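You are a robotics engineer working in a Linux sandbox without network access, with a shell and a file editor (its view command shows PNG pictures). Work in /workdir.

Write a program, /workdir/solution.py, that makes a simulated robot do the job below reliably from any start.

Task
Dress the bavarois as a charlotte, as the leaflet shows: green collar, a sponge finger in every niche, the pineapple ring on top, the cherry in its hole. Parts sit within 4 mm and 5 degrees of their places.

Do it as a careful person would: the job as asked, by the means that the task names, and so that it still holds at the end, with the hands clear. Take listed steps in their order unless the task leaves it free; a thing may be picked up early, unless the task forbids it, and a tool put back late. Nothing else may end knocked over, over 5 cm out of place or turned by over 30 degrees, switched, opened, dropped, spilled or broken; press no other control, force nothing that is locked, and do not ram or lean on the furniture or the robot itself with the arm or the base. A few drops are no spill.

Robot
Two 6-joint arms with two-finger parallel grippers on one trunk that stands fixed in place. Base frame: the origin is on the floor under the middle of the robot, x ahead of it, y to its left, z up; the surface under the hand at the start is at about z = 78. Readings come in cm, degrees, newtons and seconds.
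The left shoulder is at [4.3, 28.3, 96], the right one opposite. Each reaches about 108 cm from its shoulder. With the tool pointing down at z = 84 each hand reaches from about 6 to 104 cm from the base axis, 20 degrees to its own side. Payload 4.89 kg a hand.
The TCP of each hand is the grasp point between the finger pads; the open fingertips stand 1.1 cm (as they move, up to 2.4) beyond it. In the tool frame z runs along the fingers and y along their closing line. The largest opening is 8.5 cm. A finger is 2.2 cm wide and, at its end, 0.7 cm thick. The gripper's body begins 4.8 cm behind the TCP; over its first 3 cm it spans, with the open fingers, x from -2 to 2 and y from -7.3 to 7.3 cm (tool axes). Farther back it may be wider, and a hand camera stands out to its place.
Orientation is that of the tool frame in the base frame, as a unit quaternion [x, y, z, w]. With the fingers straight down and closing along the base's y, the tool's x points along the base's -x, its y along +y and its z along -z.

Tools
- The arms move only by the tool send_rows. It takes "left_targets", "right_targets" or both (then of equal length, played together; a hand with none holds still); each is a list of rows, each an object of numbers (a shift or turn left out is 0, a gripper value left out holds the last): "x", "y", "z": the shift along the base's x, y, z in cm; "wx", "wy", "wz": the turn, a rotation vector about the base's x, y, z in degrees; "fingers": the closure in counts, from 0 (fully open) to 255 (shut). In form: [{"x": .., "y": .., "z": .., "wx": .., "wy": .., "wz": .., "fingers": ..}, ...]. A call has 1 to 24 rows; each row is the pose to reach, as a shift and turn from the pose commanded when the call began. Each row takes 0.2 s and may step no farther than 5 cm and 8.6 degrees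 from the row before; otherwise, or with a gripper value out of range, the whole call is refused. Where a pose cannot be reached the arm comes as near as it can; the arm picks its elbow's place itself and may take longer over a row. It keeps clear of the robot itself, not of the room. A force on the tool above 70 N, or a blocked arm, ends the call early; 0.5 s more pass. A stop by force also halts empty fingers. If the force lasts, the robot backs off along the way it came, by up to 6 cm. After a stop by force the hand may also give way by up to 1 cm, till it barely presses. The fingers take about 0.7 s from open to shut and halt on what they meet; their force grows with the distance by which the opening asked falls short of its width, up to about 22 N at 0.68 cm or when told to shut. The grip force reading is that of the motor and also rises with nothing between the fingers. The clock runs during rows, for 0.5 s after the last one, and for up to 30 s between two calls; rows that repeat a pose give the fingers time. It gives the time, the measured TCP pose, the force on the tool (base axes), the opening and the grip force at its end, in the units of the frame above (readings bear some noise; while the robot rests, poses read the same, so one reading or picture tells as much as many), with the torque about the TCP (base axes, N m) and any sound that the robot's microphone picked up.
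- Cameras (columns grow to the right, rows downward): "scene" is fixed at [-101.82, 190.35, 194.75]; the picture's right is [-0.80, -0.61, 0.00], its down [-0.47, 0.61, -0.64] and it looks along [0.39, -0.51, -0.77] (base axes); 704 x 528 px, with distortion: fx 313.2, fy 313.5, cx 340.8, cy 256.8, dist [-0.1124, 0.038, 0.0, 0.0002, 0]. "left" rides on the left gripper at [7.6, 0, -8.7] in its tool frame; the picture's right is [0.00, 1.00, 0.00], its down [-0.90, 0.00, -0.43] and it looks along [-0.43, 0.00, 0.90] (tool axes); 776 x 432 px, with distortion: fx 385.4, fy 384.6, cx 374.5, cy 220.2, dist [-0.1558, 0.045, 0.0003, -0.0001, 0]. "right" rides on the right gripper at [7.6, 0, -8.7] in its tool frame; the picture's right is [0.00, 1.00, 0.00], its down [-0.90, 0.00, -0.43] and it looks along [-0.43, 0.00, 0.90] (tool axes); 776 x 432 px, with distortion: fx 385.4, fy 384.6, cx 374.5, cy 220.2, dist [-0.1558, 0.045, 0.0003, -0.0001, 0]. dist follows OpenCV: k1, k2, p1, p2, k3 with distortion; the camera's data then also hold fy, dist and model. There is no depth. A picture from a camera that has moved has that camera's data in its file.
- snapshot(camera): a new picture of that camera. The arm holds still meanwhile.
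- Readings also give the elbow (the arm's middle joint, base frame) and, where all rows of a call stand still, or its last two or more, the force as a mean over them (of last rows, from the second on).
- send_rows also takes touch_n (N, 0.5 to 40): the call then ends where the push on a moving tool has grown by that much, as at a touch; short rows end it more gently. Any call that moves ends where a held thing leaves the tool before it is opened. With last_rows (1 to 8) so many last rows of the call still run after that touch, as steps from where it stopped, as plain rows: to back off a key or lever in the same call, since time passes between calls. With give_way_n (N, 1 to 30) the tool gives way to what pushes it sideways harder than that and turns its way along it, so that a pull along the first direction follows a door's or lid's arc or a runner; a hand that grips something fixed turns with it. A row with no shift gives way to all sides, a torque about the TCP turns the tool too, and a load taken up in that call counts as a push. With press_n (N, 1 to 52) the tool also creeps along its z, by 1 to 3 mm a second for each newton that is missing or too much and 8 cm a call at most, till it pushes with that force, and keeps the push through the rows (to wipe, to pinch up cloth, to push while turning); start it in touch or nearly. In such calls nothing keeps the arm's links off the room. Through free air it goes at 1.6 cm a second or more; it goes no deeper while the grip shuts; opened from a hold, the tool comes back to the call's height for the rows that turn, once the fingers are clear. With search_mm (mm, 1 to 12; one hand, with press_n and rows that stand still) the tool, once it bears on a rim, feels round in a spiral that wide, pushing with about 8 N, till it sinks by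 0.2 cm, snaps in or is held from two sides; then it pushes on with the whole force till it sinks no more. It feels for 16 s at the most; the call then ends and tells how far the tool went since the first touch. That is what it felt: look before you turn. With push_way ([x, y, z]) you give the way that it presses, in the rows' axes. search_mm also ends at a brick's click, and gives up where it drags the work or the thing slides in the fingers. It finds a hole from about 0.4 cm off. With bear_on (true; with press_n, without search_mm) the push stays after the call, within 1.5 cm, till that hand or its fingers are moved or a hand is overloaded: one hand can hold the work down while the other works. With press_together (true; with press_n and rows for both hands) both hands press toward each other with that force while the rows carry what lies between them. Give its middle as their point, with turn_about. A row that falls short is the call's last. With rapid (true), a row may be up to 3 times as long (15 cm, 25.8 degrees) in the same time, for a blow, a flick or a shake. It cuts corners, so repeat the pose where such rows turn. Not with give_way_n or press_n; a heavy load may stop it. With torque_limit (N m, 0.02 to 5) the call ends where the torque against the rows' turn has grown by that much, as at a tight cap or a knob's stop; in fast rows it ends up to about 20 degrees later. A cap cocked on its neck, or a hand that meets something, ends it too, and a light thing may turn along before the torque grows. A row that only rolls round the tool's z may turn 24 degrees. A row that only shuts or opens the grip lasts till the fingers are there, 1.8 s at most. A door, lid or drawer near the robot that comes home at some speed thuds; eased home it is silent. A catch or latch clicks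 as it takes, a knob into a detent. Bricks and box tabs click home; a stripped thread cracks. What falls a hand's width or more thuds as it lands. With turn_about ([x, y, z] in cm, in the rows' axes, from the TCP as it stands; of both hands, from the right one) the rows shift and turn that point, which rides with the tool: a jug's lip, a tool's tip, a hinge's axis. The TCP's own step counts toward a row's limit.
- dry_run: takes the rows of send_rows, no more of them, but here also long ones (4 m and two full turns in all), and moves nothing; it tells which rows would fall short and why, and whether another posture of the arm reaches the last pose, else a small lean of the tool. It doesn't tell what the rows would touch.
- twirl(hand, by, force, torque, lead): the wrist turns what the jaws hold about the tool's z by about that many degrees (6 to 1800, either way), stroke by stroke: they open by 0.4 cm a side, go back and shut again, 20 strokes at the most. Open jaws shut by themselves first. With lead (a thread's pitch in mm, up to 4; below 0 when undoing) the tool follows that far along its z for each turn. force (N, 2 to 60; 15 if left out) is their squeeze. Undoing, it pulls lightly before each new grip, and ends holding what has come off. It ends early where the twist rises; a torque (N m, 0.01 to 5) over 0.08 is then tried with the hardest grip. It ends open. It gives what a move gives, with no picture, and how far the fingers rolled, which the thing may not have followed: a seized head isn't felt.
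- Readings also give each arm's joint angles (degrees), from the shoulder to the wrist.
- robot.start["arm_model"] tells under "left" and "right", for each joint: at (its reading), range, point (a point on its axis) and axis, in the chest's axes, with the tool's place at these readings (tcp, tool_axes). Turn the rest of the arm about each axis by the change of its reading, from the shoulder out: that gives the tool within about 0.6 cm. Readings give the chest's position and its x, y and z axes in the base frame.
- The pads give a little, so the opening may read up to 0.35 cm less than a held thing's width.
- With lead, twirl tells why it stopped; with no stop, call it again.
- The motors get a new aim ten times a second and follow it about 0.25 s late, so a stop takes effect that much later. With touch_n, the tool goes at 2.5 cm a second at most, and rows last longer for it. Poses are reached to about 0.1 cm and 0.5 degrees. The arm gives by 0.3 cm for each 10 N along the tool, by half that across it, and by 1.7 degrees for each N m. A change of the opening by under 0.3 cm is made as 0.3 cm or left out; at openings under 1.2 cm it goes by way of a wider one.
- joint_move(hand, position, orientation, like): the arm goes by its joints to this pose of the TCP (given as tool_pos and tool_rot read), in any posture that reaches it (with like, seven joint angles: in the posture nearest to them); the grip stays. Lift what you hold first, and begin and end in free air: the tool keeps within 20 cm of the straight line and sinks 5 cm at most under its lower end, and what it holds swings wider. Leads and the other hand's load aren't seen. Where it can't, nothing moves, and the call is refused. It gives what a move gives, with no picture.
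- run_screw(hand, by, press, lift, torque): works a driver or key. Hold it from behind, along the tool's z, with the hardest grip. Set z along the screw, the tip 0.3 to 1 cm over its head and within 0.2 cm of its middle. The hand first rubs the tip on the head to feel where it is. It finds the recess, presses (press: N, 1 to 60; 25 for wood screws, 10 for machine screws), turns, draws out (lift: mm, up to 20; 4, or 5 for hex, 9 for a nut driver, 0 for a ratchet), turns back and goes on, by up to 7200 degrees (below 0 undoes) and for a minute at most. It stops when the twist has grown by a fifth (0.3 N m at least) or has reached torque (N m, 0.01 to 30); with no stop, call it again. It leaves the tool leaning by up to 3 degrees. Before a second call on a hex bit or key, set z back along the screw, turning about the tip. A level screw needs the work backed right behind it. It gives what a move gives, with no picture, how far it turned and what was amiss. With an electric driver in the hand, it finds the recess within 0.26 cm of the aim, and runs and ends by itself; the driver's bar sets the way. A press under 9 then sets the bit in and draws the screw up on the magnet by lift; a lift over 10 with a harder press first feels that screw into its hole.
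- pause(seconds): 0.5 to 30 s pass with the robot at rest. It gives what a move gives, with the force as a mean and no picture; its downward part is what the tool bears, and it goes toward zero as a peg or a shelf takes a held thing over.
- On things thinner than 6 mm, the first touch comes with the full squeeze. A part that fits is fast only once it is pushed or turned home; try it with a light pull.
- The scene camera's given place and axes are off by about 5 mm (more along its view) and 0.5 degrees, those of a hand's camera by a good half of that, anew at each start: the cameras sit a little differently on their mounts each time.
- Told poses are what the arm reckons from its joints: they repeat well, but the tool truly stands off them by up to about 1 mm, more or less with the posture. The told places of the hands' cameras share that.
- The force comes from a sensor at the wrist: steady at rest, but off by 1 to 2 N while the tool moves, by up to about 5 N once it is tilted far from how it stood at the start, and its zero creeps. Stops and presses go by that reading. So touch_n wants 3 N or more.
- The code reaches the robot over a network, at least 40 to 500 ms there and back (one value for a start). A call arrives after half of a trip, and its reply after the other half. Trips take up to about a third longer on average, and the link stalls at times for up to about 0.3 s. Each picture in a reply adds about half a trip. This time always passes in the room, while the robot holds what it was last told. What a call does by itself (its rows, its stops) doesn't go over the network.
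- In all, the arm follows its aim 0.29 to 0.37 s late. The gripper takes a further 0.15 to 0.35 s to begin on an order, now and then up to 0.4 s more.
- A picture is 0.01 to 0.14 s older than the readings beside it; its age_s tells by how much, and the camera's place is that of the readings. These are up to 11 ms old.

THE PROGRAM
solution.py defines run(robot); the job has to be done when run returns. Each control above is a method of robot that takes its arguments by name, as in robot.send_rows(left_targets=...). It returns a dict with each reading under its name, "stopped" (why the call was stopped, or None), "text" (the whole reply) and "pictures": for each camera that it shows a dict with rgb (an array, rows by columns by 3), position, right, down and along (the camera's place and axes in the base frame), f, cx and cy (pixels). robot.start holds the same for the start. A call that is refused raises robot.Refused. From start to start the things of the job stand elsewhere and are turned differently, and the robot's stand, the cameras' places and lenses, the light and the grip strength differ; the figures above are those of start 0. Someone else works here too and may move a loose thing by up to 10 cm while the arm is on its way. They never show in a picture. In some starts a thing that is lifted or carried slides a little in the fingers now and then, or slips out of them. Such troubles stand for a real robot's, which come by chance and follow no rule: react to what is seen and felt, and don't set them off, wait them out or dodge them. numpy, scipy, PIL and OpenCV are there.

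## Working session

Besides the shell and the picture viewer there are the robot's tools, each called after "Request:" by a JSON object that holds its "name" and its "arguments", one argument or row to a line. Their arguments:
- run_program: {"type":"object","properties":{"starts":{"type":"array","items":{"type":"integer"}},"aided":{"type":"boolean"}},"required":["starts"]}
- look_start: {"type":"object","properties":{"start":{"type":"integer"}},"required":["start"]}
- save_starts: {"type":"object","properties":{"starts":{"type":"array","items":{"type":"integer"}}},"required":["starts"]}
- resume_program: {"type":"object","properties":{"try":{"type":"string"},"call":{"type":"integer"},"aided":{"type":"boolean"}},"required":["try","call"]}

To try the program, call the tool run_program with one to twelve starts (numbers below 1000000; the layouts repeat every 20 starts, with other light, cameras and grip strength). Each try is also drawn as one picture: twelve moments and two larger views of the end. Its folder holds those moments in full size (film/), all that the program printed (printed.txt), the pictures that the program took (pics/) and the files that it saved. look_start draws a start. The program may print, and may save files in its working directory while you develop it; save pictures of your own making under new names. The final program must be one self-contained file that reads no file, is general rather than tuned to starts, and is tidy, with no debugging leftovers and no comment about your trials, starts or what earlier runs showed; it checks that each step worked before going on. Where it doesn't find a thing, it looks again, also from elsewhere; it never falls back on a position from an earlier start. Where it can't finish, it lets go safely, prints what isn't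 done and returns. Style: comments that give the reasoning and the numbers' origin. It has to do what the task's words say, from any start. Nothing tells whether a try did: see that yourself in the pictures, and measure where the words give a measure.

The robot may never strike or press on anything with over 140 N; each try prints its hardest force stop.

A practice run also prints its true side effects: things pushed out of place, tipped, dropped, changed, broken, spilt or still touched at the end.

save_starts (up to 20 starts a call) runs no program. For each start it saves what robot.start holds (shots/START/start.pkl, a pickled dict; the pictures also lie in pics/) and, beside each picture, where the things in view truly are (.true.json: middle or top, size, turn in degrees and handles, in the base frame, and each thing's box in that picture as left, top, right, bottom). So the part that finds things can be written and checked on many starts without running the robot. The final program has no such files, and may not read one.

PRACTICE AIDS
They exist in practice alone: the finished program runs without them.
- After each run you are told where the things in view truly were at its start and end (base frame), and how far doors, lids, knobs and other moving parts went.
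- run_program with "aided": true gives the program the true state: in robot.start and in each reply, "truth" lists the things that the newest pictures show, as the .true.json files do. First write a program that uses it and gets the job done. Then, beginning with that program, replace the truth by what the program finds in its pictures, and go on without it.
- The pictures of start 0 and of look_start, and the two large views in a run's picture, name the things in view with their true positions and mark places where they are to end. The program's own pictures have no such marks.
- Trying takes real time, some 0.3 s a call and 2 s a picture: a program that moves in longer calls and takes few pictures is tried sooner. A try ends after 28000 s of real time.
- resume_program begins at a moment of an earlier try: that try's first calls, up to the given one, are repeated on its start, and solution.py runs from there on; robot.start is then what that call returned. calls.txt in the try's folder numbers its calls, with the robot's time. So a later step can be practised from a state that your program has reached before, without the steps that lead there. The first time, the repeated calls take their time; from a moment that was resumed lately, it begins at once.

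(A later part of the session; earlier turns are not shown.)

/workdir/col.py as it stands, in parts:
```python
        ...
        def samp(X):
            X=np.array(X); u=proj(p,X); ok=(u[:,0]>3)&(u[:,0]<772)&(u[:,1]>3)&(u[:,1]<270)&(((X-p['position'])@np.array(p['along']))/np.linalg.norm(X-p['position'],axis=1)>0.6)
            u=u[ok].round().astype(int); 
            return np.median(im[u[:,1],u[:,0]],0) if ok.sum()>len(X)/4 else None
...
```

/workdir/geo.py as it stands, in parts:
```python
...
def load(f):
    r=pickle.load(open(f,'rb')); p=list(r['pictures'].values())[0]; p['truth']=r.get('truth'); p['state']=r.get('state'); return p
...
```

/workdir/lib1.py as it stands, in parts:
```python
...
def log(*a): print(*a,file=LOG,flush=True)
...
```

View /workdir/a.png

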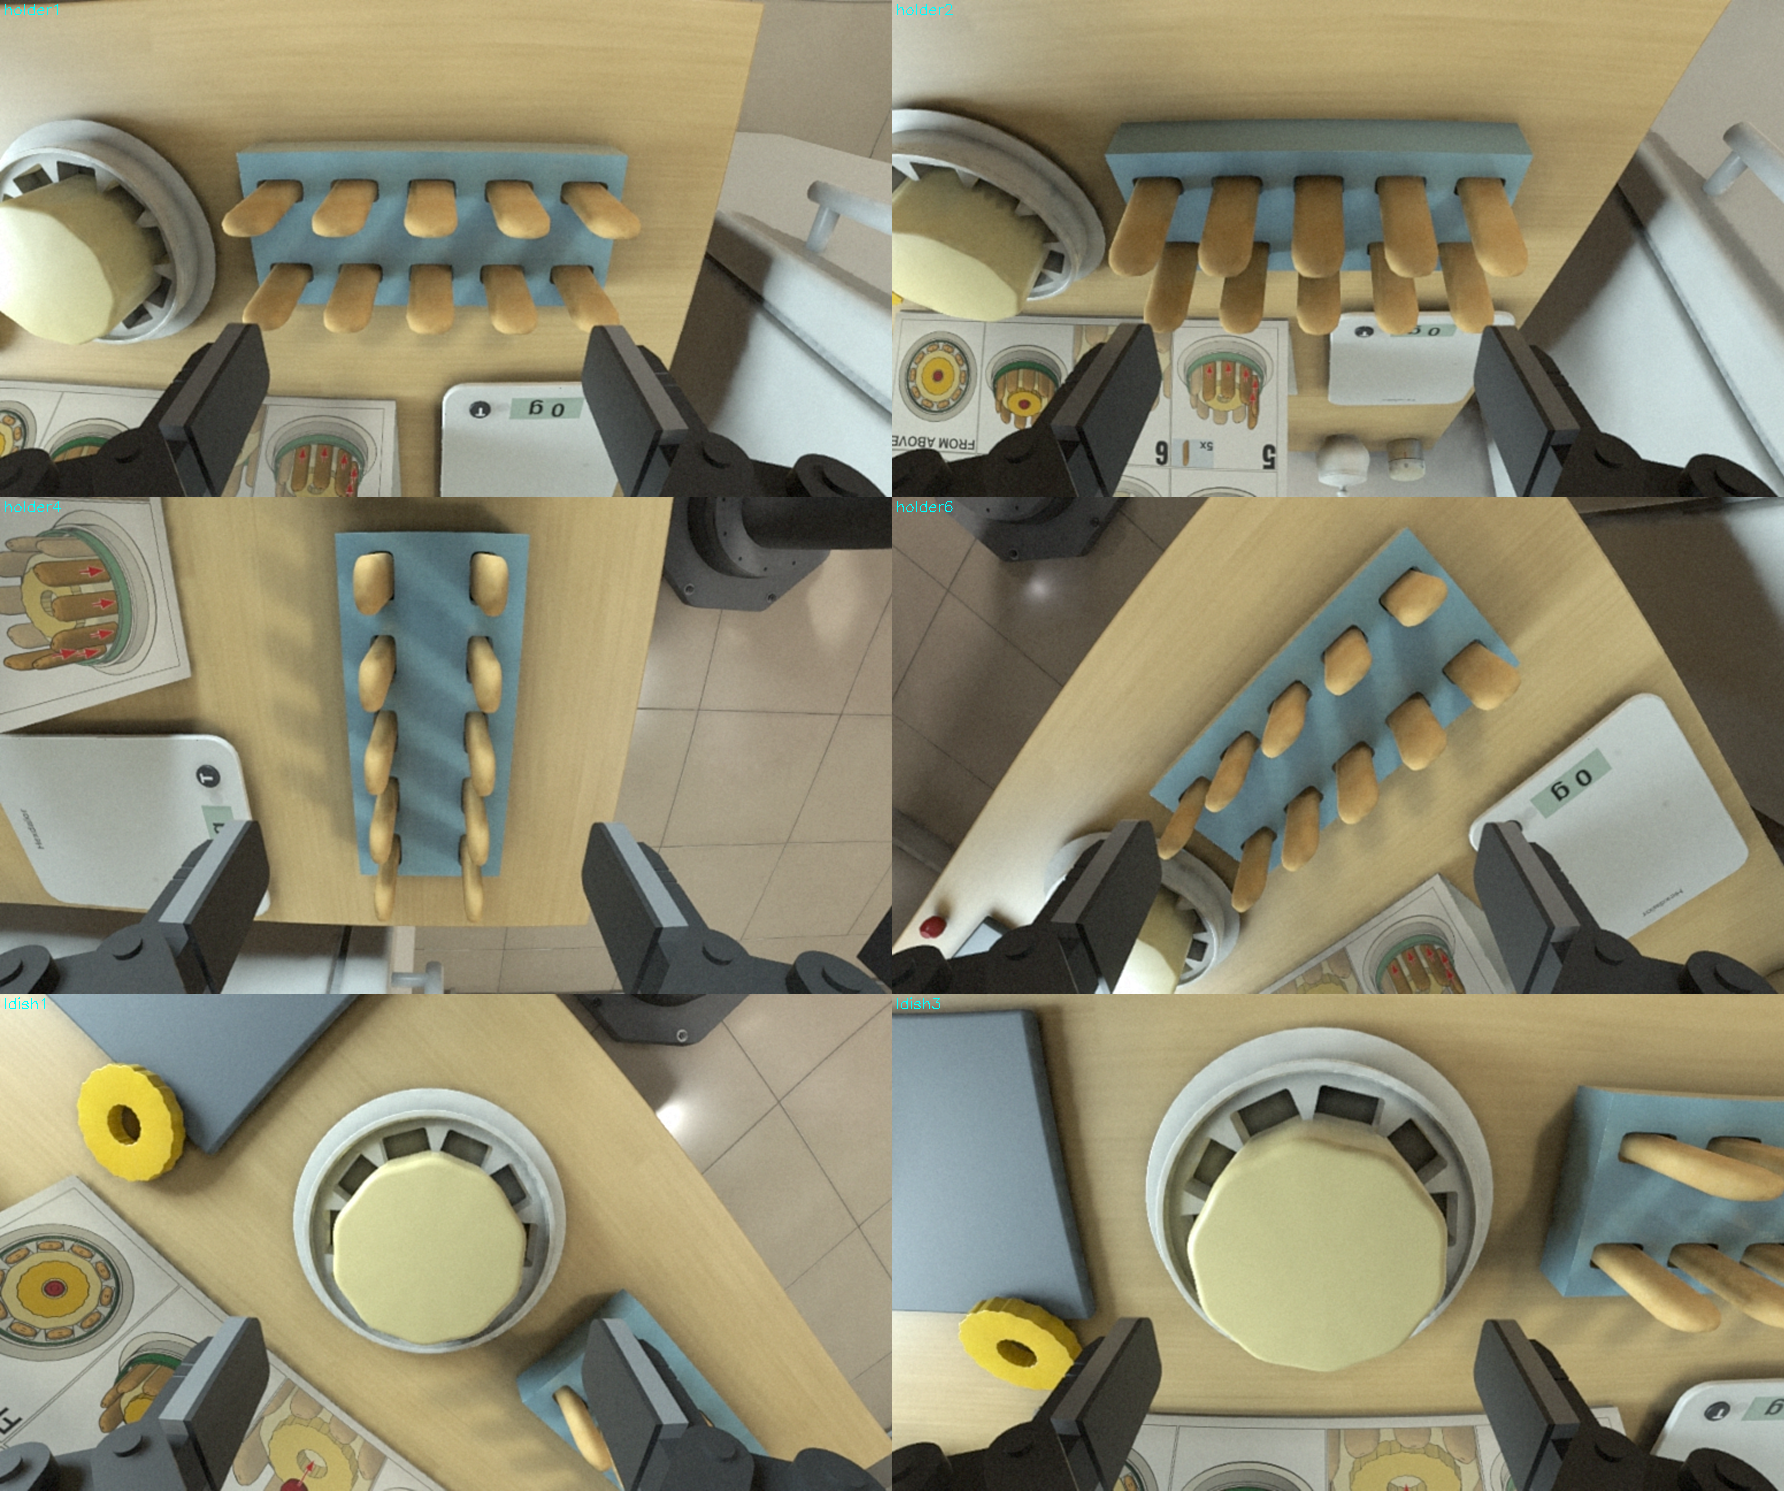

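```bash
mkdir -p /workdir/src && cd /workdir && cat > src/p1_geometry.py <<'E'
"""Dress a bavarois as a charlotte.

The steps follow the leaflet: collar, pineapple ring, ten sponge fingers, cherry.
Things are found by colour in the hand cameras' pictures and then measured by
fitting their outlines to the edges seen there.  Lengths are in cm, angles in
degrees, forces in N, and places in the base frame unless said otherwise.
"""
from collections import namedtuple

import cv2
import numpy as np
from scipy.spatial.transform import Rotation

# ----------------------------------------------------------------------------
# The kit, as measured in the hand cameras' pictures.  Heights count from a
# thing's foot for dish and holder, and from its middle for the parts.
# ----------------------------------------------------------------------------
TABLE_Z = 78.0                  # as the robot's description gives it; refined by the dish
PLATE_R, PLATE_Z = 8.95, 0.9
WALL_R, WALL_Z = 7.6, 3.4       # the low wall that takes the collar
LEDGE_Z = 2.8                   # the collar's seat; the niches' pockets open in it
POCKET_OUT, POCKET_HALF, POCKET_Z = 6.5, 1.4, 0.9
NICHE_R, NICHES = 5.75, 10
CREAM_R, CREAM_EDGE_Z, CREAM_Z = 5.02, 6.67, 6.9   # the bavarois: flats, outline, top
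COLLAR_IN, COLLAR_OUT, COLLAR_H = 6.8, 7.05, 2.2
RING_IN, RING_OUT, RING_H = 1.25, 3.65, 1.2
SPONGE_H = 8.5
# Half width and half thickness of a sponge finger by the distance from its end.
SPONGE_END = ((0.0, 0.6, 0.25), (0.25, 0.95, 0.42), (0.7, 1.2, 0.55), (1.3, 1.3, 0.6))
# Radius and height of the cherry's profile, from its flat foot to its cap.
CHERRY_PROFILE = ((0.5, -1.0), (0.95, -0.6), (1.1, 0.0), (0.9, 0.7), (0.35, 1.0))
HOLDER_SIZE = (23.2, 10.4, 3.0)
SLOT_Z = 0.8
SLOTS = [(4.6 * i, 2.8 * j) for i in range(-2, 3) for j in (-1, 1)]

X, Y, Z = np.eye(3)


# ----------------------------------------------------------------------------
# Geometry
# ----------------------------------------------------------------------------
def turn(vector):
    """The rotation matrix of a rotation vector in degrees."""
    return Rotation.from_rotvec(np.asarray(vector, float), degrees=True).as_matrix()


def turn_of(matrix):
    return Rotation.from_matrix(matrix).as_rotvec(degrees=True)


def unit(vector):
    return vector / (np.linalg.norm(vector, axis=-1, keepdims=True) + 1e-12)


def wrap(angle, period=360.0):
    return (angle + period / 2) % period - period / 2


def bearing(vector):
    return float(np.degrees(np.arctan2(vector[1], vector[0])))


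def swing(source, target):
    """The shortest turn that takes one direction to another."""
    axis = np.cross(source, target)
    angle = np.degrees(np.arctan2(np.linalg.norm(axis), np.dot(source, target)))
    return turn(angle * unit(axis if axis.any() else np.cross(source, [0.6, 0.8, 0.0])))


def circle(radius, z, count):
    angle = np.linspace(0, 2 * np.pi, count, endpoint=False)
    return np.c_[radius * np.cos(angle), radius * np.sin(angle), np.full(count, z)]


def corners(xs, ys, zs):
    return np.array([(x, y, z) for x in xs for y in ys for z in zs], float)


class Pose:
    """A place p and axes R; calling it takes points from its frame to its parent's."""

    def __init__(self, p=(0, 0, 0), R=np.eye(3)):
        self.p, self.R = np.array(p, float), np.array(R, float)

    def __call__(self, points):
        return np.asarray(points, float) @ self.R.T + self.p

    def __matmul__(self, other):
        return Pose(self(other.p), self.R @ other.R)

    def inverse(self):
        return Pose(-self.p @ self.R, self.R.T)

    def moved(self, shift, rotation=(0, 0, 0)):
        """Shifted and turned about its own origin, both in the parent's axes."""
        return Pose(self.p + shift, turn(rotation) @ self.R)

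    def raised(self, height):
        return self.moved(height * Z)

    @property
    def axis(self):
        return self.R[:, 2]

    @property
    def tilt(self):
        return float(np.degrees(np.arccos(np.clip(self.R[2, 2], -1, 1))))

    @property
    def yaw(self):
        return bearing(self.R[:, 0])


def pointing_down(yaw=0.0, pitch=0.0):
    """Tool axes.  At yaw 0 the jaws close along y and the camera is on the robot's
    side; a positive pitch swings the fingers away from the camera's side."""
    return turn(yaw * Z) @ turn(-pitch * Y) @ turn(180 * Y)


def fingertip(opening):
    """How far the fingertips stand beyond the TCP: they swing on 5.75 cm links,
    from 1.1 cm when open to 2.45 cm when nearly shut."""
    return np.sqrt(5.75 ** 2 - (opening / 2 - 0.56) ** 2) - 3.3


def jaw_solids(opening):
    """Convex solids in the tool frame that hold the jaws and their links."""
    half, tip = opening / 2, fingertip(opening)
    pad = np.vstack([corners((-1.1, 1.1), (half, half + 0.7), (tip,)),
                     corners((-1.1, 1.1), (half, half + 1.4), (tip - 1.2, tip - 3.6))])
    links = np.vstack([corners((-1.4, 1.4), (half, half + 2.9), (tip - 3.6, tip - 5.0)),
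                       corners((-2.0, 2.0), (0.5, min(half + 5.4, 7.3)), (-5.5,))])
    return [solid * (1, side, 1) for solid in (pad, links) for side in (1, -1)]


E
cat > src/p2_vision.py <<'E'
# ----------------------------------------------------------------------------
# Pictures
# ----------------------------------------------------------------------------
# Colours are told by a = (R - G) / mean and b = (G - B) / mean, which shadows
# leave alone.  The table's wood serves as the grey card and is brought to WOOD.
WOOD = np.array([1.22, 1.06, 0.72])
HUES = {"wood": (0.16, 0.34), "grey": (0.01, 0.09), "cream": (0.05, 0.35),
        "slate": (-0.15, -0.05), "teal": (-0.27, 0.03), "sponge": (0.30, 0.52)}


def camera_pose(picture):
    axes = np.array([picture["right"], picture["down"], picture["along"]], float).T
    return Pose(picture["position"], Rotation.from_matrix(axes).as_matrix())


class Camera:
    """What is known of one hand's camera."""

    def __init__(self, picture, tool):
        self.on_tool = tool.inverse() @ camera_pose(picture)   # as told
        self.error = Pose()                                    # of that, found on the dish
        self.woods = []

    def gains(self, rgb):
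        """White balance, from the wood in all of this camera's pictures so far."""
        pixels = cv2.resize(rgb[:260], None, fx=0.125, fy=0.125,
                            interpolation=cv2.INTER_AREA).reshape(-1, 3) + 2.0
        r, g, b = np.log(pixels).T
        wooden = (abs(r - g - 0.16) < 0.13) & (abs(g - b - 0.42) < 0.2) & (pixels[:, 0] < 245)
        if wooden.mean() > 0.25:
            self.woods.append(np.median(pixels[wooden] / pixels[wooden].mean(1)[:, None], 0))
        return WOOD / np.median(self.woods, 0) if self.woods else np.ones(3)


class View:
    """One picture, with where it was taken from and its colour maps."""

    def __init__(self, picture, camera, opening):
        self.camera = camera
        self.told = camera_pose(picture)
        self.tool = self.told @ camera.on_tool.inverse()
        self.focal = np.array([picture["f"], picture.get("fy", picture["f"])])
        self.centre = np.array([picture["cx"], picture["cy"]])
        self.dist = picture.get("dist", np.zeros(5))
        rgb = cv2.GaussianBlur(np.float32(picture["rgb"]), (0, 0), 0.8)
        rgb = rgb * np.float32(camera.gains(rgb)) + 3.0    # the 3 tames the grain in the dark
        mean = rgb.mean(2)
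        self.a = (rgb[..., 0] - rgb[..., 1]) / mean
        self.b = (rgb[..., 1] - rgb[..., 2]) / mean
        self.light = np.log(mean)
        self.cues = {}
        self.blind = self.cover([self.tool(solid) for solid in jaw_solids(opening)], 5)

    @property
    def eye(self):
        return self.told @ self.camera.error

    def project(self, points):
        q = self.eye.inverse()(points)
        x, y = np.moveaxis(q[..., :2] / np.maximum(q[..., 2:], 0.5), -1, 0)
        k1, k2, p1, p2, k3 = self.dist
        rr = np.minimum(x * x + y * y, 3.0)      # the lens model means nothing farther out
        gain = 1 + rr * (k1 + rr * (k2 + rr * k3))
        return self.centre + self.focal * np.stack(
            [x * gain + 2 * p1 * x * y + p2 * (rr + 2 * x * x),
             y * gain + 2 * p2 * x * y + p1 * (rr + 2 * y * y)], -1)

    def cover(self, solids, margin=2):
        """The mask of the pixels that these convex solids hide."""
        mask = np.zeros(self.a.shape, np.uint8)
        for solid in solids:
            hull = cv2.convexHull(np.int32(np.round(self.project(solid))))
            cv2.fillConvexPoly(mask, hull, 1)
        return cv2.dilate(mask, np.ones((2 * margin + 1,) * 2, np.uint8))

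    def sample(self, image, pixels, outside=0.0):
        pixels = np.float32(pixels)
        flat = pixels.reshape(len(pixels), -1, 2) if pixels.size else None
        if flat is None:
            return np.zeros(pixels.shape[:-1])
        return cv2.remap(image, flat, None, cv2.INTER_LINEAR, borderMode=cv2.BORDER_CONSTANT,
                         borderValue=outside).reshape(pixels.shape[:-1])

    def unhidden(self, pixels, mask=0):
        return self.sample(self.blind | mask, pixels, outside=1) == 0

    def cue(self, name):
        """A map that is higher on the thing of that colour than on what lies round it."""
        if name not in self.cues:
            a, b = self.a, self.b
            if name in HUES:
                value = -np.hypot(a - HUES[name][0], b - HUES[name][1])
            else:
                value = {"green": lambda: np.minimum(-a, b),
                         "yellow": lambda: np.minimum(a + b, b),
                         "red": lambda: np.minimum(a, a + b) - np.maximum(b, 0),
                         "warm": lambda: a + b,
                         "cool": lambda: -a - b,
                         "dark": lambda: -0.4 * self.light}[name]()
            self.cues[name] = np.float32(value)
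        return self.cues[name]

    def likeness(self, names):
        """From 0 to 1, how surely each pixel has one of these colours."""
        ramps = {"green": (0.12, 0.3), "yellow": (0.5, 0.7), "red": (0.3, 0.6)}
        maps = []
        for name in names.split():
            low, high = ramps.get(name, (-0.19, -0.11))
            maps.append(np.clip((self.cue(name) - low) / (high - low), 0, 1))
        return np.max(maps, 0)


# ----------------------------------------------------------------------------
# Outlines.  A shape is a function of a view and a pose that gives its visible
# edges as a list of (points in its own frame, outward normals in the picture,
# the cue that falls across them).
# ----------------------------------------------------------------------------
def silhouette(view, pose, solid, spacing=5.0):
    """Points every few pixels on the outline of a convex solid, and their normals."""
    pixels = view.project(pose(solid))
    order = cv2.convexHull(np.float32(pixels), returnPoints=False).ravel()
    order = np.r_[order, order[0]]
    run = np.r_[0, np.cumsum(np.linalg.norm(np.diff(pixels[order], axis=0), axis=1))]
    marks = np.linspace(0, run[-1], int(np.clip(run[-1] / spacing, 24, 240)), endpoint=False)
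    points = np.stack([np.interp(marks, run, column) for column in solid[order].T], 1)
    pixels = view.project(pose(points))
    along = unit(np.roll(pixels, -1, 0) - np.roll(pixels, 1, 0))
    return points, np.c_[along[:, 1], -along[:, 0]]


def level_edge(view, pose, points, outward):
    """The picture's normals of an edge that is level in the shape's own frame."""
    pixels = view.project(pose(points))
    along = unit(view.project(pose(points + 0.05 * np.cross(Z, outward))) - pixels)
    normals = np.c_[along[:, 1], -along[:, 0]]
    side = np.sum(normals * (view.project(pose(points + 0.05 * outward)) - pixels), 1)
    return points, normals * np.sign(side)[:, None]


def sight_radius(view, pose, points, z):
    """How far from the shape's axis the lines of sight to these points pass height z."""
    eye = pose.inverse()(view.eye.p)
    share = (z - points[:, 2:]) / (eye[2] - points[:, 2:])
    return np.linalg.norm((points + share * (eye - points))[:, :2], axis=1)


def edge(view, pose, outline, cue, hidden=0, keep=True):
    points, normals = outline
    keep = keep & view.unhidden(view.project(pose(points)), hidden)
    return points[keep], normals[keep], cue


def tube_solid(radius, low, high):
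    return np.vstack([circle(radius, low, 60), circle(radius, high, 60)])


def tube_shape(inner, outer, height, cue, rim_only=False, solids=()):
    """A flat ring.  With rim_only its lower edges, which a seat would hide, are left out."""
    def shape(view, pose):
        hidden = view.cover(solids)
        outline = silhouette(view, pose, tube_solid(outer, -height / 2, height / 2))
        edges = [edge(view, pose, outline, cue, hidden, (outline[0][:, 2] > 0) | (not rim_only))]
        for z in (height / 2,) if rim_only else (height / 2, -height / 2):
            # The hole's outline is made of the parts of each rim that show through the other.
            rim = circle(inner, z, int(20 + 10 * inner))
            edges.append(edge(view, pose, level_edge(view, pose, rim, -unit(rim * (1, 1, 0))), cue,
                              hidden, sight_radius(view, pose, rim, -z) < inner))
        return edges
    return shape


def convex_shape(solid, cue, solids=(), above=-np.inf):
    """A convex thing, seen past other solids and only above a height in its own frame."""
    def shape(view, pose):
        outline = silhouette(view, pose, solid, 3.0)
        return [edge(view, pose, outline, cue, view.cover(solids), outline[0][:, 2] > above)]
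    return shape


def sponge_solid():
    x, y, _ = circle(1, 0, 24).T
    section = np.c_[np.sign(x) * abs(x) ** 0.7, np.sign(y) * abs(y) ** 0.7, np.ones(24)]
    return np.vstack([section * (wide, thick, end * (SPONGE_H / 2 - back))
                      for back, wide, thick in SPONGE_END for end in (1, -1)])


SPONGE = sponge_solid()
CHERRY = np.vstack([circle(r, z, 32) for r, z in CHERRY_PROFILE])
RING = tube_solid(RING_OUT, -RING_H / 2, RING_H / 2)
CREAM = np.vstack([circle(CREAM_R / np.cos(np.pi / NICHES), z, NICHES) @ turn(180 / NICHES * Z)
                   for z in (LEDGE_Z, CREAM_Z)])
HOLDER = corners(*[(-side / 2, side / 2) for side in HOLDER_SIZE[:2]], (0, HOLDER_SIZE[2]))


def round_the_dish(points, outward):
    """An edge of the first niche, which lies along the dish's x, copied to all niches."""
    turns = [turn(360 / NICHES * k * Z).T for k in range(NICHES)]
    return (np.vstack([points @ each for each in turns]),
            np.vstack([np.tile(outward @ each, (len(points), 1)) for each in turns]))


def dish_shape(solids=()):
    """The plate's rim, the bavarois' flats and the pockets' mouths."""
    across, depth = np.linspace(-1.1, 1.1, 7), np.linspace(5.35, 6.25, 4)
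    flats = round_the_dish(corners((CREAM_R,), across, (CREAM_EDGE_Z,)), X)
    mouths = [round_the_dish(corners((POCKET_OUT,), across, (LEDGE_Z,)), X)] + [
        round_the_dish(corners(depth, (side * POCKET_HALF,), (LEDGE_Z,)), side * Y)
        for side in (1, -1)]
    rim = circle(PLATE_R, PLATE_Z, 120)

    def shape(view, pose):
        def facing(points, outward):
            return np.sum(unit(pose.inverse()(view.eye.p) - points) * outward, 1)

        hidden = view.cover(solids)
        below = hidden | view.cover([pose(CREAM)]) | cv2.dilate(
            np.uint8(view.likeness("green") > 0.5), np.ones((5, 5), np.uint8))
        wall = view.cover([pose(tube_solid(WALL_R, PLATE_Z, WALL_Z))])
        edges = [edge(view, pose, level_edge(view, pose, rim, unit(rim * (1, 1, 0))), "cool",
                      below | wall),
                 edge(view, pose, level_edge(view, pose, *flats), "warm", hidden,
                      facing(*flats) < -0.02)]
        # A pocket's edge is sharp only where its own wall is out of sight below it.
        return edges + [edge(view, pose, level_edge(view, pose, *mouth), "dark", below,
                             (facing(*mouth) > 0.03)
                             & (sight_radius(view, pose, mouth[0], WALL_Z) < 7.0))
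                        for mouth in mouths]
    return shape


def holder_shape(solids=()):
    """The edges of the holder's top."""
    length, width, height = HOLDER_SIZE
    along = np.linspace(-0.47, 0.47, 40)
    sides = [(corners(along * length, (side * width / 2,), (height,)), side * Y) for side in (1, -1)]
    sides += [(corners((side * length / 2,), along * width, (height,)), side * X) for side in (1, -1)]

    def shape(view, pose):
        hidden, eye = view.cover(solids), pose.inverse()(view.eye.p)
        # Above a side face that shows, the top's edge has too little contrast.
        return [edge(view, pose, level_edge(view, pose, points, outward), "cool", hidden,
                     unit(eye - points) @ outward < 0.02) for points, outward in sides]
    return shape


# ----------------------------------------------------------------------------
# Measuring by outlines
# ----------------------------------------------------------------------------
Fit = namedtuple("Fit", "pose support count")
Trace = namedtuple("Trace", "points slopes offsets found")
ON_EDGE = 1.3          # pixels; outlines that fit lie about a quarter of this from their edges
# How far a fit may be expected to move a pose: x, y, z, and the turns about them.
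FREE = (2, 2, 1, 10, 10, 10)
STANDING = (2, 2, 0.01, 0.01, 0.01, 10)


def trace(view, shape, pose, span):
    """Looks for the sharpest edge within span (cm) of each point of a shape's outline.
    Gives the points, the pixels that each crosses per cm of motion, and the edges' offsets."""
    traces = []
    for points, normals, cue in shape(view, pose):
        points = pose(points)
        pixels = view.project(points)
        slopes = np.stack([np.sum(normals * (view.project(points + 0.01 * way) - pixels), 1)
                           for way in (X, Y, Z)], 1) / 0.01
        reach = max(2.5, span * view.focal[0] / np.linalg.norm(pose.p - view.eye.p))
        steps = np.arange(-reach - 1, reach + 1.01, 0.5)
        line = pixels[:, None] + normals[:, None] * steps[:, None]
        beside = np.c_[normals[:, 1], -normals[:, 0]][:, None]
        profile = sum(view.sample(view.cue(cue), line + k * beside, np.nan) for k in (-1.2, 0, 1.2))
        fall = np.nan_to_num(profile[:, :-4] - profile[:, 4:]) / 3      # over two pixels
        best = np.argmax(fall, 1)
        inner = np.clip(best, 1, fall.shape[1] - 2)
        before, peak, after = (fall[np.arange(len(fall)), inner + k] for k in (-1, 0, 1))
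        vertex = (before - after) / np.minimum(2 * (before + after - 2 * peak), -1e-6)
        offsets = steps[inner + 2] + 0.5 * np.clip(vertex, -1, 1)
        traces.append((points, slopes, offsets, (best == inner) & (peak > 0.035)))
    return Trace(*(np.concatenate(part) for part in zip(*traces)))


def fit(shape, pose, views, freedom=FREE, span=0.6, calibrate=False):
    """Moves a pose until the shape's outline lies on the edges in all views.

    One more unknown takes up the blur that makes a thing look a little larger or
    smaller.  With calibrate, the error of the views' camera is found as well."""
    camera, guess = views[0].camera, pose
    # A camera's mount is off by about 3 mm and 0.3 degrees.
    mount = (0.3, 0.3, 0.3, 0.4, 0.4, 0.4) if calibrate else (1e-5,) * 6
    spread = np.r_[freedom, mount, 0.1]
    spans = np.geomspace(span, 0.1, 12 if calibrate else 6)
    for width in np.r_[span, spans]:
        rows, offsets = [], []
        for view in views:
            points, slopes, offset, found = trace(view, shape, pose, width)
            eye = view.eye
            rows.append(np.c_[slopes, np.radians(np.cross(points - pose.p, slopes)),
                              -slopes @ eye.R, -np.radians(np.cross(points - eye.p, slopes)) @ eye.R,
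                              np.ones(len(points))][found])
            offsets.append(offset[found])
        rows, offsets = np.vstack(rows) * spread, np.concatenate(offsets)
        so_far = np.r_[pose.p - guess.p, turn_of(pose.R @ guess.R.T), np.zeros(7)]
        if calibrate:
            so_far[6:12] = np.r_[camera.error.p, turn_of(camera.error.R)]
        step = np.zeros(13)
        for scale in np.geomspace(max(0.7, 12 * width), max(0.7, 3 * width), 6):
            # Neighbouring points err alike, so about four count as one of 0.7 pixels.
            weights = 0.5 / (1 + ((offsets - rows @ step) / scale) ** 2) ** 2
            step = np.linalg.solve(rows.T * weights @ rows + np.eye(13),
                                   rows.T @ (weights * offsets) - so_far / spread)
        step *= spread
        pose = pose.moved(step[:3], step[3:6])
        if calibrate:
            camera.error = camera.error @ Pose(step[6:9], turn(step[9:12]))
    return judge(shape, pose, views)


def judge(shape, pose, views):
    """Which share of the outline has its edge, in the view where that is least."""
    traces = [trace(view, shape, pose, 0.25) for view in views]
    hits = [each.found & (abs(each.offsets) < ON_EDGE) for each in traces]
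    shares = [np.mean(each) for each in hits if len(each) >= 10]
    return Fit(pose, float(min(shares, default=0.0)), int(sum(map(np.sum, hits))))


E
cat > off.py <<'E'
import pickle,glob,os,sys,time
exec(''.join(open(f).read() for f in sorted(glob.glob('/workdir/src/p[123]_*.py'))))
np.set_printoptions(precision=2,suppress=True,linewidth=200)
def cams(start):
    st=pickle.load(open(f'/workdir/shots/{start%20}/start.pkl','rb'))
    return {h:Camera(st['pictures'][h],Pose(st[h+'_tool_pos'],Rotation.from_quat(st[h+'_tool_rot']).as_matrix())) for h in('left','right')}
def lv(run,name,C):
    r=pickle.load(open(f'/workdir/runs/{run}/snap_{name}.pkl','rb')); h,p=list(r['pictures'].items())[0]
    v=View(p,C[h],r['state'][h+'_width']); v.rgb=p['rgb']; v.truth=r.get('truth'); v.hand=h; return v
def tp(v,name,near=None,foot=False):
    c=[t for t in v.truth if t['name']==name]
    if not c: return None
    if near is not None: c.sort(key=lambda t:np.linalg.norm(np.array(t['centre'])-near))
    t=c[0]; p=np.array(t['centre'],float)
    if foot: p[2]=78
    P=Pose(p,turn(t['yaw']*Z)); P.t=t['tilt']; return P
def draw(v,shape,pose,r=170,sc=2.5,at=None,extra=()):
    u0=v.project(pose.p if at is None else at); M=np.array([[sc,0,-sc*(u0[0]-r)],[0,sc,-sc*(u0[1]-r)]])
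    im=(255*(v.rgb[:,:,::-1]/255.)**0.75).astype(np.uint8).copy()
    cs,_=cv2.findContours(v.blind,cv2.RETR_LIST,cv2.CHAIN_APPROX_NONE); cv2.drawContours(im,cs,-1,(255,0,255),1)
    im=cv2.warpAffine(im,M,(int(2*r*sc),int(2*r*sc)),flags=cv2.INTER_CUBIC)
    for shape,pose in [(shape,pose),*extra]:
        t=trace(v,shape,pose,0.25)
        for u,o,f in zip(v.project(t.points),t.offsets,t.found):
            cv2.circle(im,tuple(np.round((u-u0+r)*sc).astype(int)),1,(255,0,0) if f and abs(o)<ON_EDGE else (0,0,255),-1)
    return im
def sheet(ims,cols,f='a.png'):
    ims=list(ims)
    while len(ims)%cols: ims.append(ims[0]*0)
    cv2.imwrite('/workdir/'+f,np.vstack([np.hstack(ims[i:i+cols]) for i in range(0,len(ims),cols)]))
E
cat > t1.py <<'E'
from off import *
ims=[]
for s in (2,9):
    C=cams(s); run=f'003_start{s}'
    for h,names in (('right',[f'dish{k}' for k in range(12)]),('left',[f'ldish{k}' for k in range(6)])):
        V=[lv(run,n,C) for n in names]; D=tp(V[0],'bavarois dish',foot=True); t=time.time()
        for sub in (V,V[::2],V):
            C[h].error=Pose()
            F=fit(dish_shape(),D.moved([0.3,-0.3,0],[0,0,2]),sub,(2,2,0.05,0.01,0.01,10),0.9,True)
            print(s,h,len(sub),F.pose.p-D.p,round(F.pose.yaw-D.yaw,2),round(F.support,2),F.count,C[h].error.p,turn_of(C[h].error.R),round(time.time()-t,1))
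        ims.append(draw(V[3],dish_shape(),F.pose,at=F.pose([0,0,3])))
    pickle.dump({h:(C[h].error.p,C[h].error.R) for h in C},open(f'cal{s}.pkl','wb'))
sheet(ims,2)
E
python t1.py
```

```text
2 right 12 [0.05 0.01 0.03] 0.5 0.66 1418 [-0.12 -0.12  0.1 ] [-0.26  0.11 -0.03] 0.7
2 right 6 [0.06 0.01 0.03] 0.58 0.7 714 [-0.15 -0.13  0.1 ] [-0.3   0.16 -0.08] 1.1
2 right 12 [0.05 0.01 0.03] 0.5 0.66 1418 [-0.12 -0.12  0.1 ] [-0.26  0.11 -0.03] 2.0
2 left 6 [ 0.23 -0.03 -0.01] 0.37 0.72 717 [0.13 0.1  0.65] [-0.06 -0.04 -0.31] 0.4
2 left 3 [ 0.23 -0.03  0.  ] 0.39 0.77 366 [0.12 0.07 0.62] [-0.18 -0.01 -0.16] 0.6
2 left 6 [ 0.23 -0.03 -0.01] 0.37 0.72 717 [0.13 0.1  0.65] [-0.06 -0.04 -0.31] 1.0
9 right 12 [-0.02  0.06 -0.  ] 0.19 0.7 1459 [-0.04 -0.06  0.42] [ 0.03  0.31 -0.1 ] 0.8
9 right 6 [-0.02  0.06 -0.01] 0.18 0.71 729 [-0.05 -0.08  0.42] [-0.    0.34 -0.09] 1.3
9 right 12 [-0.02  0.06 -0.  ] 0.19 0.7 1459 [-0.04 -0.06  0.42] [ 0.03  0.31 -0.1 ] 2.1
9 left 6 [-0.03 -0.29 -0.02] -0.06 0.72 725 [0.08 0.24 0.37] [ 0.01 -0.06 -0.09] 0.5
9 left 3 [-0.02 -0.29 -0.01] 0.18 0.76 373 [0.02 0.2  0.34] [-0.12  0.09 -0.23] 0.7
9 left 6 [-0.03 -0.29 -0.02] -0.06 0.72 725 [0.08 0.24 0.37] [ 0.01 -0.06 -0.09] 1.1
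```

View /workdir/a.png

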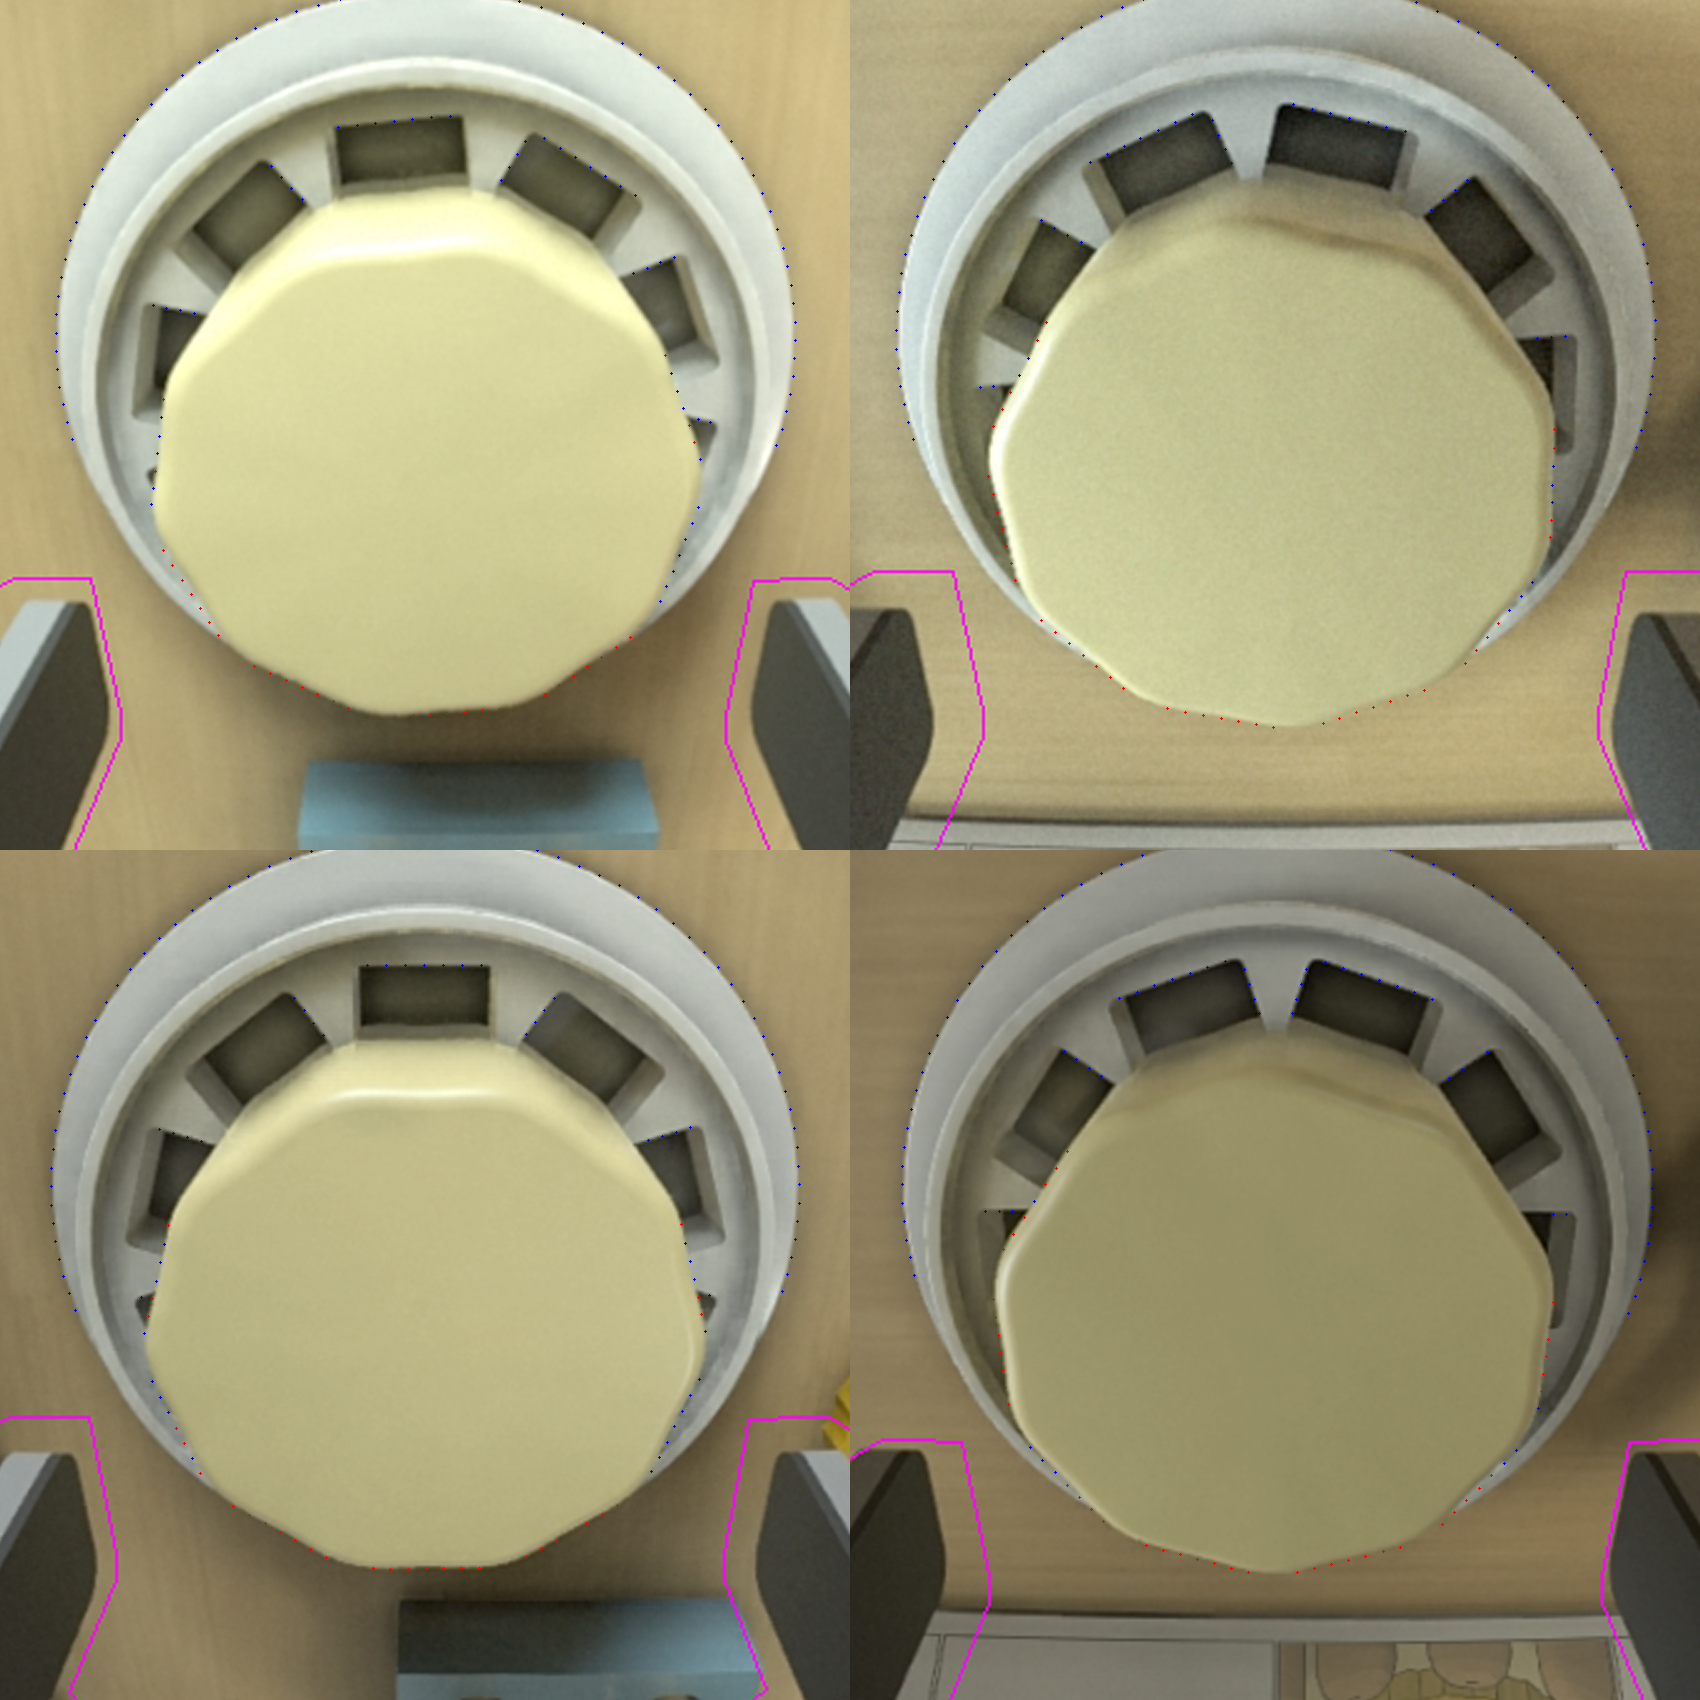

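```bash
cd /workdir && cat > t2.py <<'E'
from off import *
for s in (1,4,6,8,11,12):
    C=cams(s); run=f'005_start{s}'
    V=[lv(run,f'f{k}5',C) for k in range(10)]; V=[v for v in V if v.hand=='left']
    D=tp(V[0],'bavarois dish',foot=True)
    def shape(view,pose):
        sol=[Pose(t['centre'],turn(t['yaw']*Z))(SPONGE) for t in view.truth if t['name']=='sponge finger']+[RING+D.p+[0,0,7.5]]
        return dish_shape(sol)(view,pose)
    F=fit(shape,D,V,(2,2,0.05,0.01,0.01,10),0.7,True); h='left'
    print(s,len(V),F.pose.p-D.p,round(F.pose.yaw-D.yaw,2),round(F.support,2),F.count,C[h].error.p,turn_of(C[h].error.R), tp(V[-1],'bavarois dish',foot=True).p-D.p)
    print('   ',np.array([ (fit(shape,F.pose,[v],STANDING,0.3).pose.p-F.pose.p)[:2] for v in V]).T.ravel())
E
python t2.py; grep "## pre\|lift\*" runs/005_start8/log.txt | head -8 | cut -c1-150; grep "lift\*" runs/005_start*/log.txt | awk '{print $1,$5,$6,$7,$8}' | awk 'NR%5==1' | cut -c6-
```

```text
1 10 [-0.08  0.14 -0.  ] 0.32 0.87 1064 [ 0.16 -0.04 -0.2 ] [-0.09  0.1   0.29] [0. 0. 0.]
    [-0.01  0.02  0.02  0.02 -0.01 -0.01 -0.02 -0.04 -0.02 -0.    0.   -0.01 -0.03  0.01 -0.    0.03  0.03 -0.    0.02 -0.02]
4 10 [ 0.03  0.11 -0.01] -0.2 0.73 832 [ 0.53 -0.12 -0.35] [ 0.19 -0.17  0.13] [0. 0. 0.]
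    [ 0.02 -0.01 -0.    0.01 -0.   -0.   -0.01 -0.   -0.01 -0.   -0.01 -0.01 -0.02  0.01  0.02  0.01  0.01  0.01  0.   -0.01]
6 10 [ 0.01  0.13 -0.01] -0.11 0.66 813 [ 0.24  0.16 -0.27] [ 0.21  0.08 -0.19] [0. 0. 0.]
    [-0.01  0.02  0.01  0.02  0.01  0.   -0.03 -0.03 -0.03 -0.02 -0.04 -0.02 -0.01  0.03  0.02  0.01  0.02 -0.01 -0.    0.01]
8 10 [-0.13 -0.11 -0.01] -0.24 0.66 825 [ 0.19  0.26 -0.26] [ 0.16  0.05 -0.  ] [0. 0. 0.]
    [-0.01 -0.    0.01  0.01  0.   -0.   -0.   -0.02 -0.03 -0.01 -0.01 -0.04 -0.01  0.01  0.03  0.03  0.01 -0.02 -0.   -0.02]
11 7 [-0.1   0.07 -0.  ] 0.28 0.84 553 [ 0.05 -0.07 -0.14] [ 0.38 -0.18  0.03] [0. 0. 0.]
    [ 0.02  0.01 -0.    0.01 -0.02 -0.02 -0.01  0.04  0.01  0.02 -0.01 -0.01  0.   -0.03]
12 10 [-0.09 -0.11  0.  ] -0.17 0.71 839 [0.13 0.15 0.19] [-0.17 -0.15 -0.33] [0. 0. 0.]
    [-0.    0.01  0.    0.02 -0.01 -0.   -0.01 -0.01 -0.03  0.    0.01 -0.03 -0.01  0.02  0.01  0.02  0.01 -0.01  0.   -0.02]
## pre [62.3 21.7 83. ] ('sponge finger', [62.3, 21.7, 83.0], -90.0, 0)
## lift* sponge finger [ 0.1 -0.   4.9] tilt 0 yaw -90.0 1.2 5.6
## pre [62.3 17.1 83. ] ('sponge finger', [62.3, 17.1, 83.0], -90.0, 0)
## lift* sponge finger [0.  0.  4.8] tilt 0 yaw -90.0 1.2 6.7
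## pre [56.7 21.7 83. ] ('sponge finger', [56.7, 21.7, 83.0], -90.0, 0)
## lift* sponge finger [ 0.  -0.   4.9] tilt 0 yaw -90.0 1.2 6.6
## pre [62.3 12.5 83. ] ('sponge finger', [62.3, 12.5, 83.0], -90.0, 0)
## lift* sponge finger [-0.   0.   4.9] tilt 0 yaw -90.0 1.2 7.1
005_start1/log.txt:## [ 0.1 -0. 4.8]
005_start1/log.txt:## [-0. 0. 4.9] tilt
005_start11/log.txt:## [0.1 0. 5. ]
005_start11/log.txt:## [ 0.1 -0. 4.9]
005_start12/log.txt:## [ 0. -0. 4.9]
005_start12/log.txt:## [0. 0.1 4.9] tilt
005_start4/log.txt:## [-0.1 -0. 4.9] tilt
005_start4/log.txt:## [ 0. -0. 4.9]
005_start6/log.txt:## [0.1 0.1 5. ]
005_start6/log.txt:## [ 0.1 -0. 5.
005_start8/log.txt:## [ 0.1 -0. 4.9]
005_start8/log.txt:## [ 0. -0. 4.9]
```

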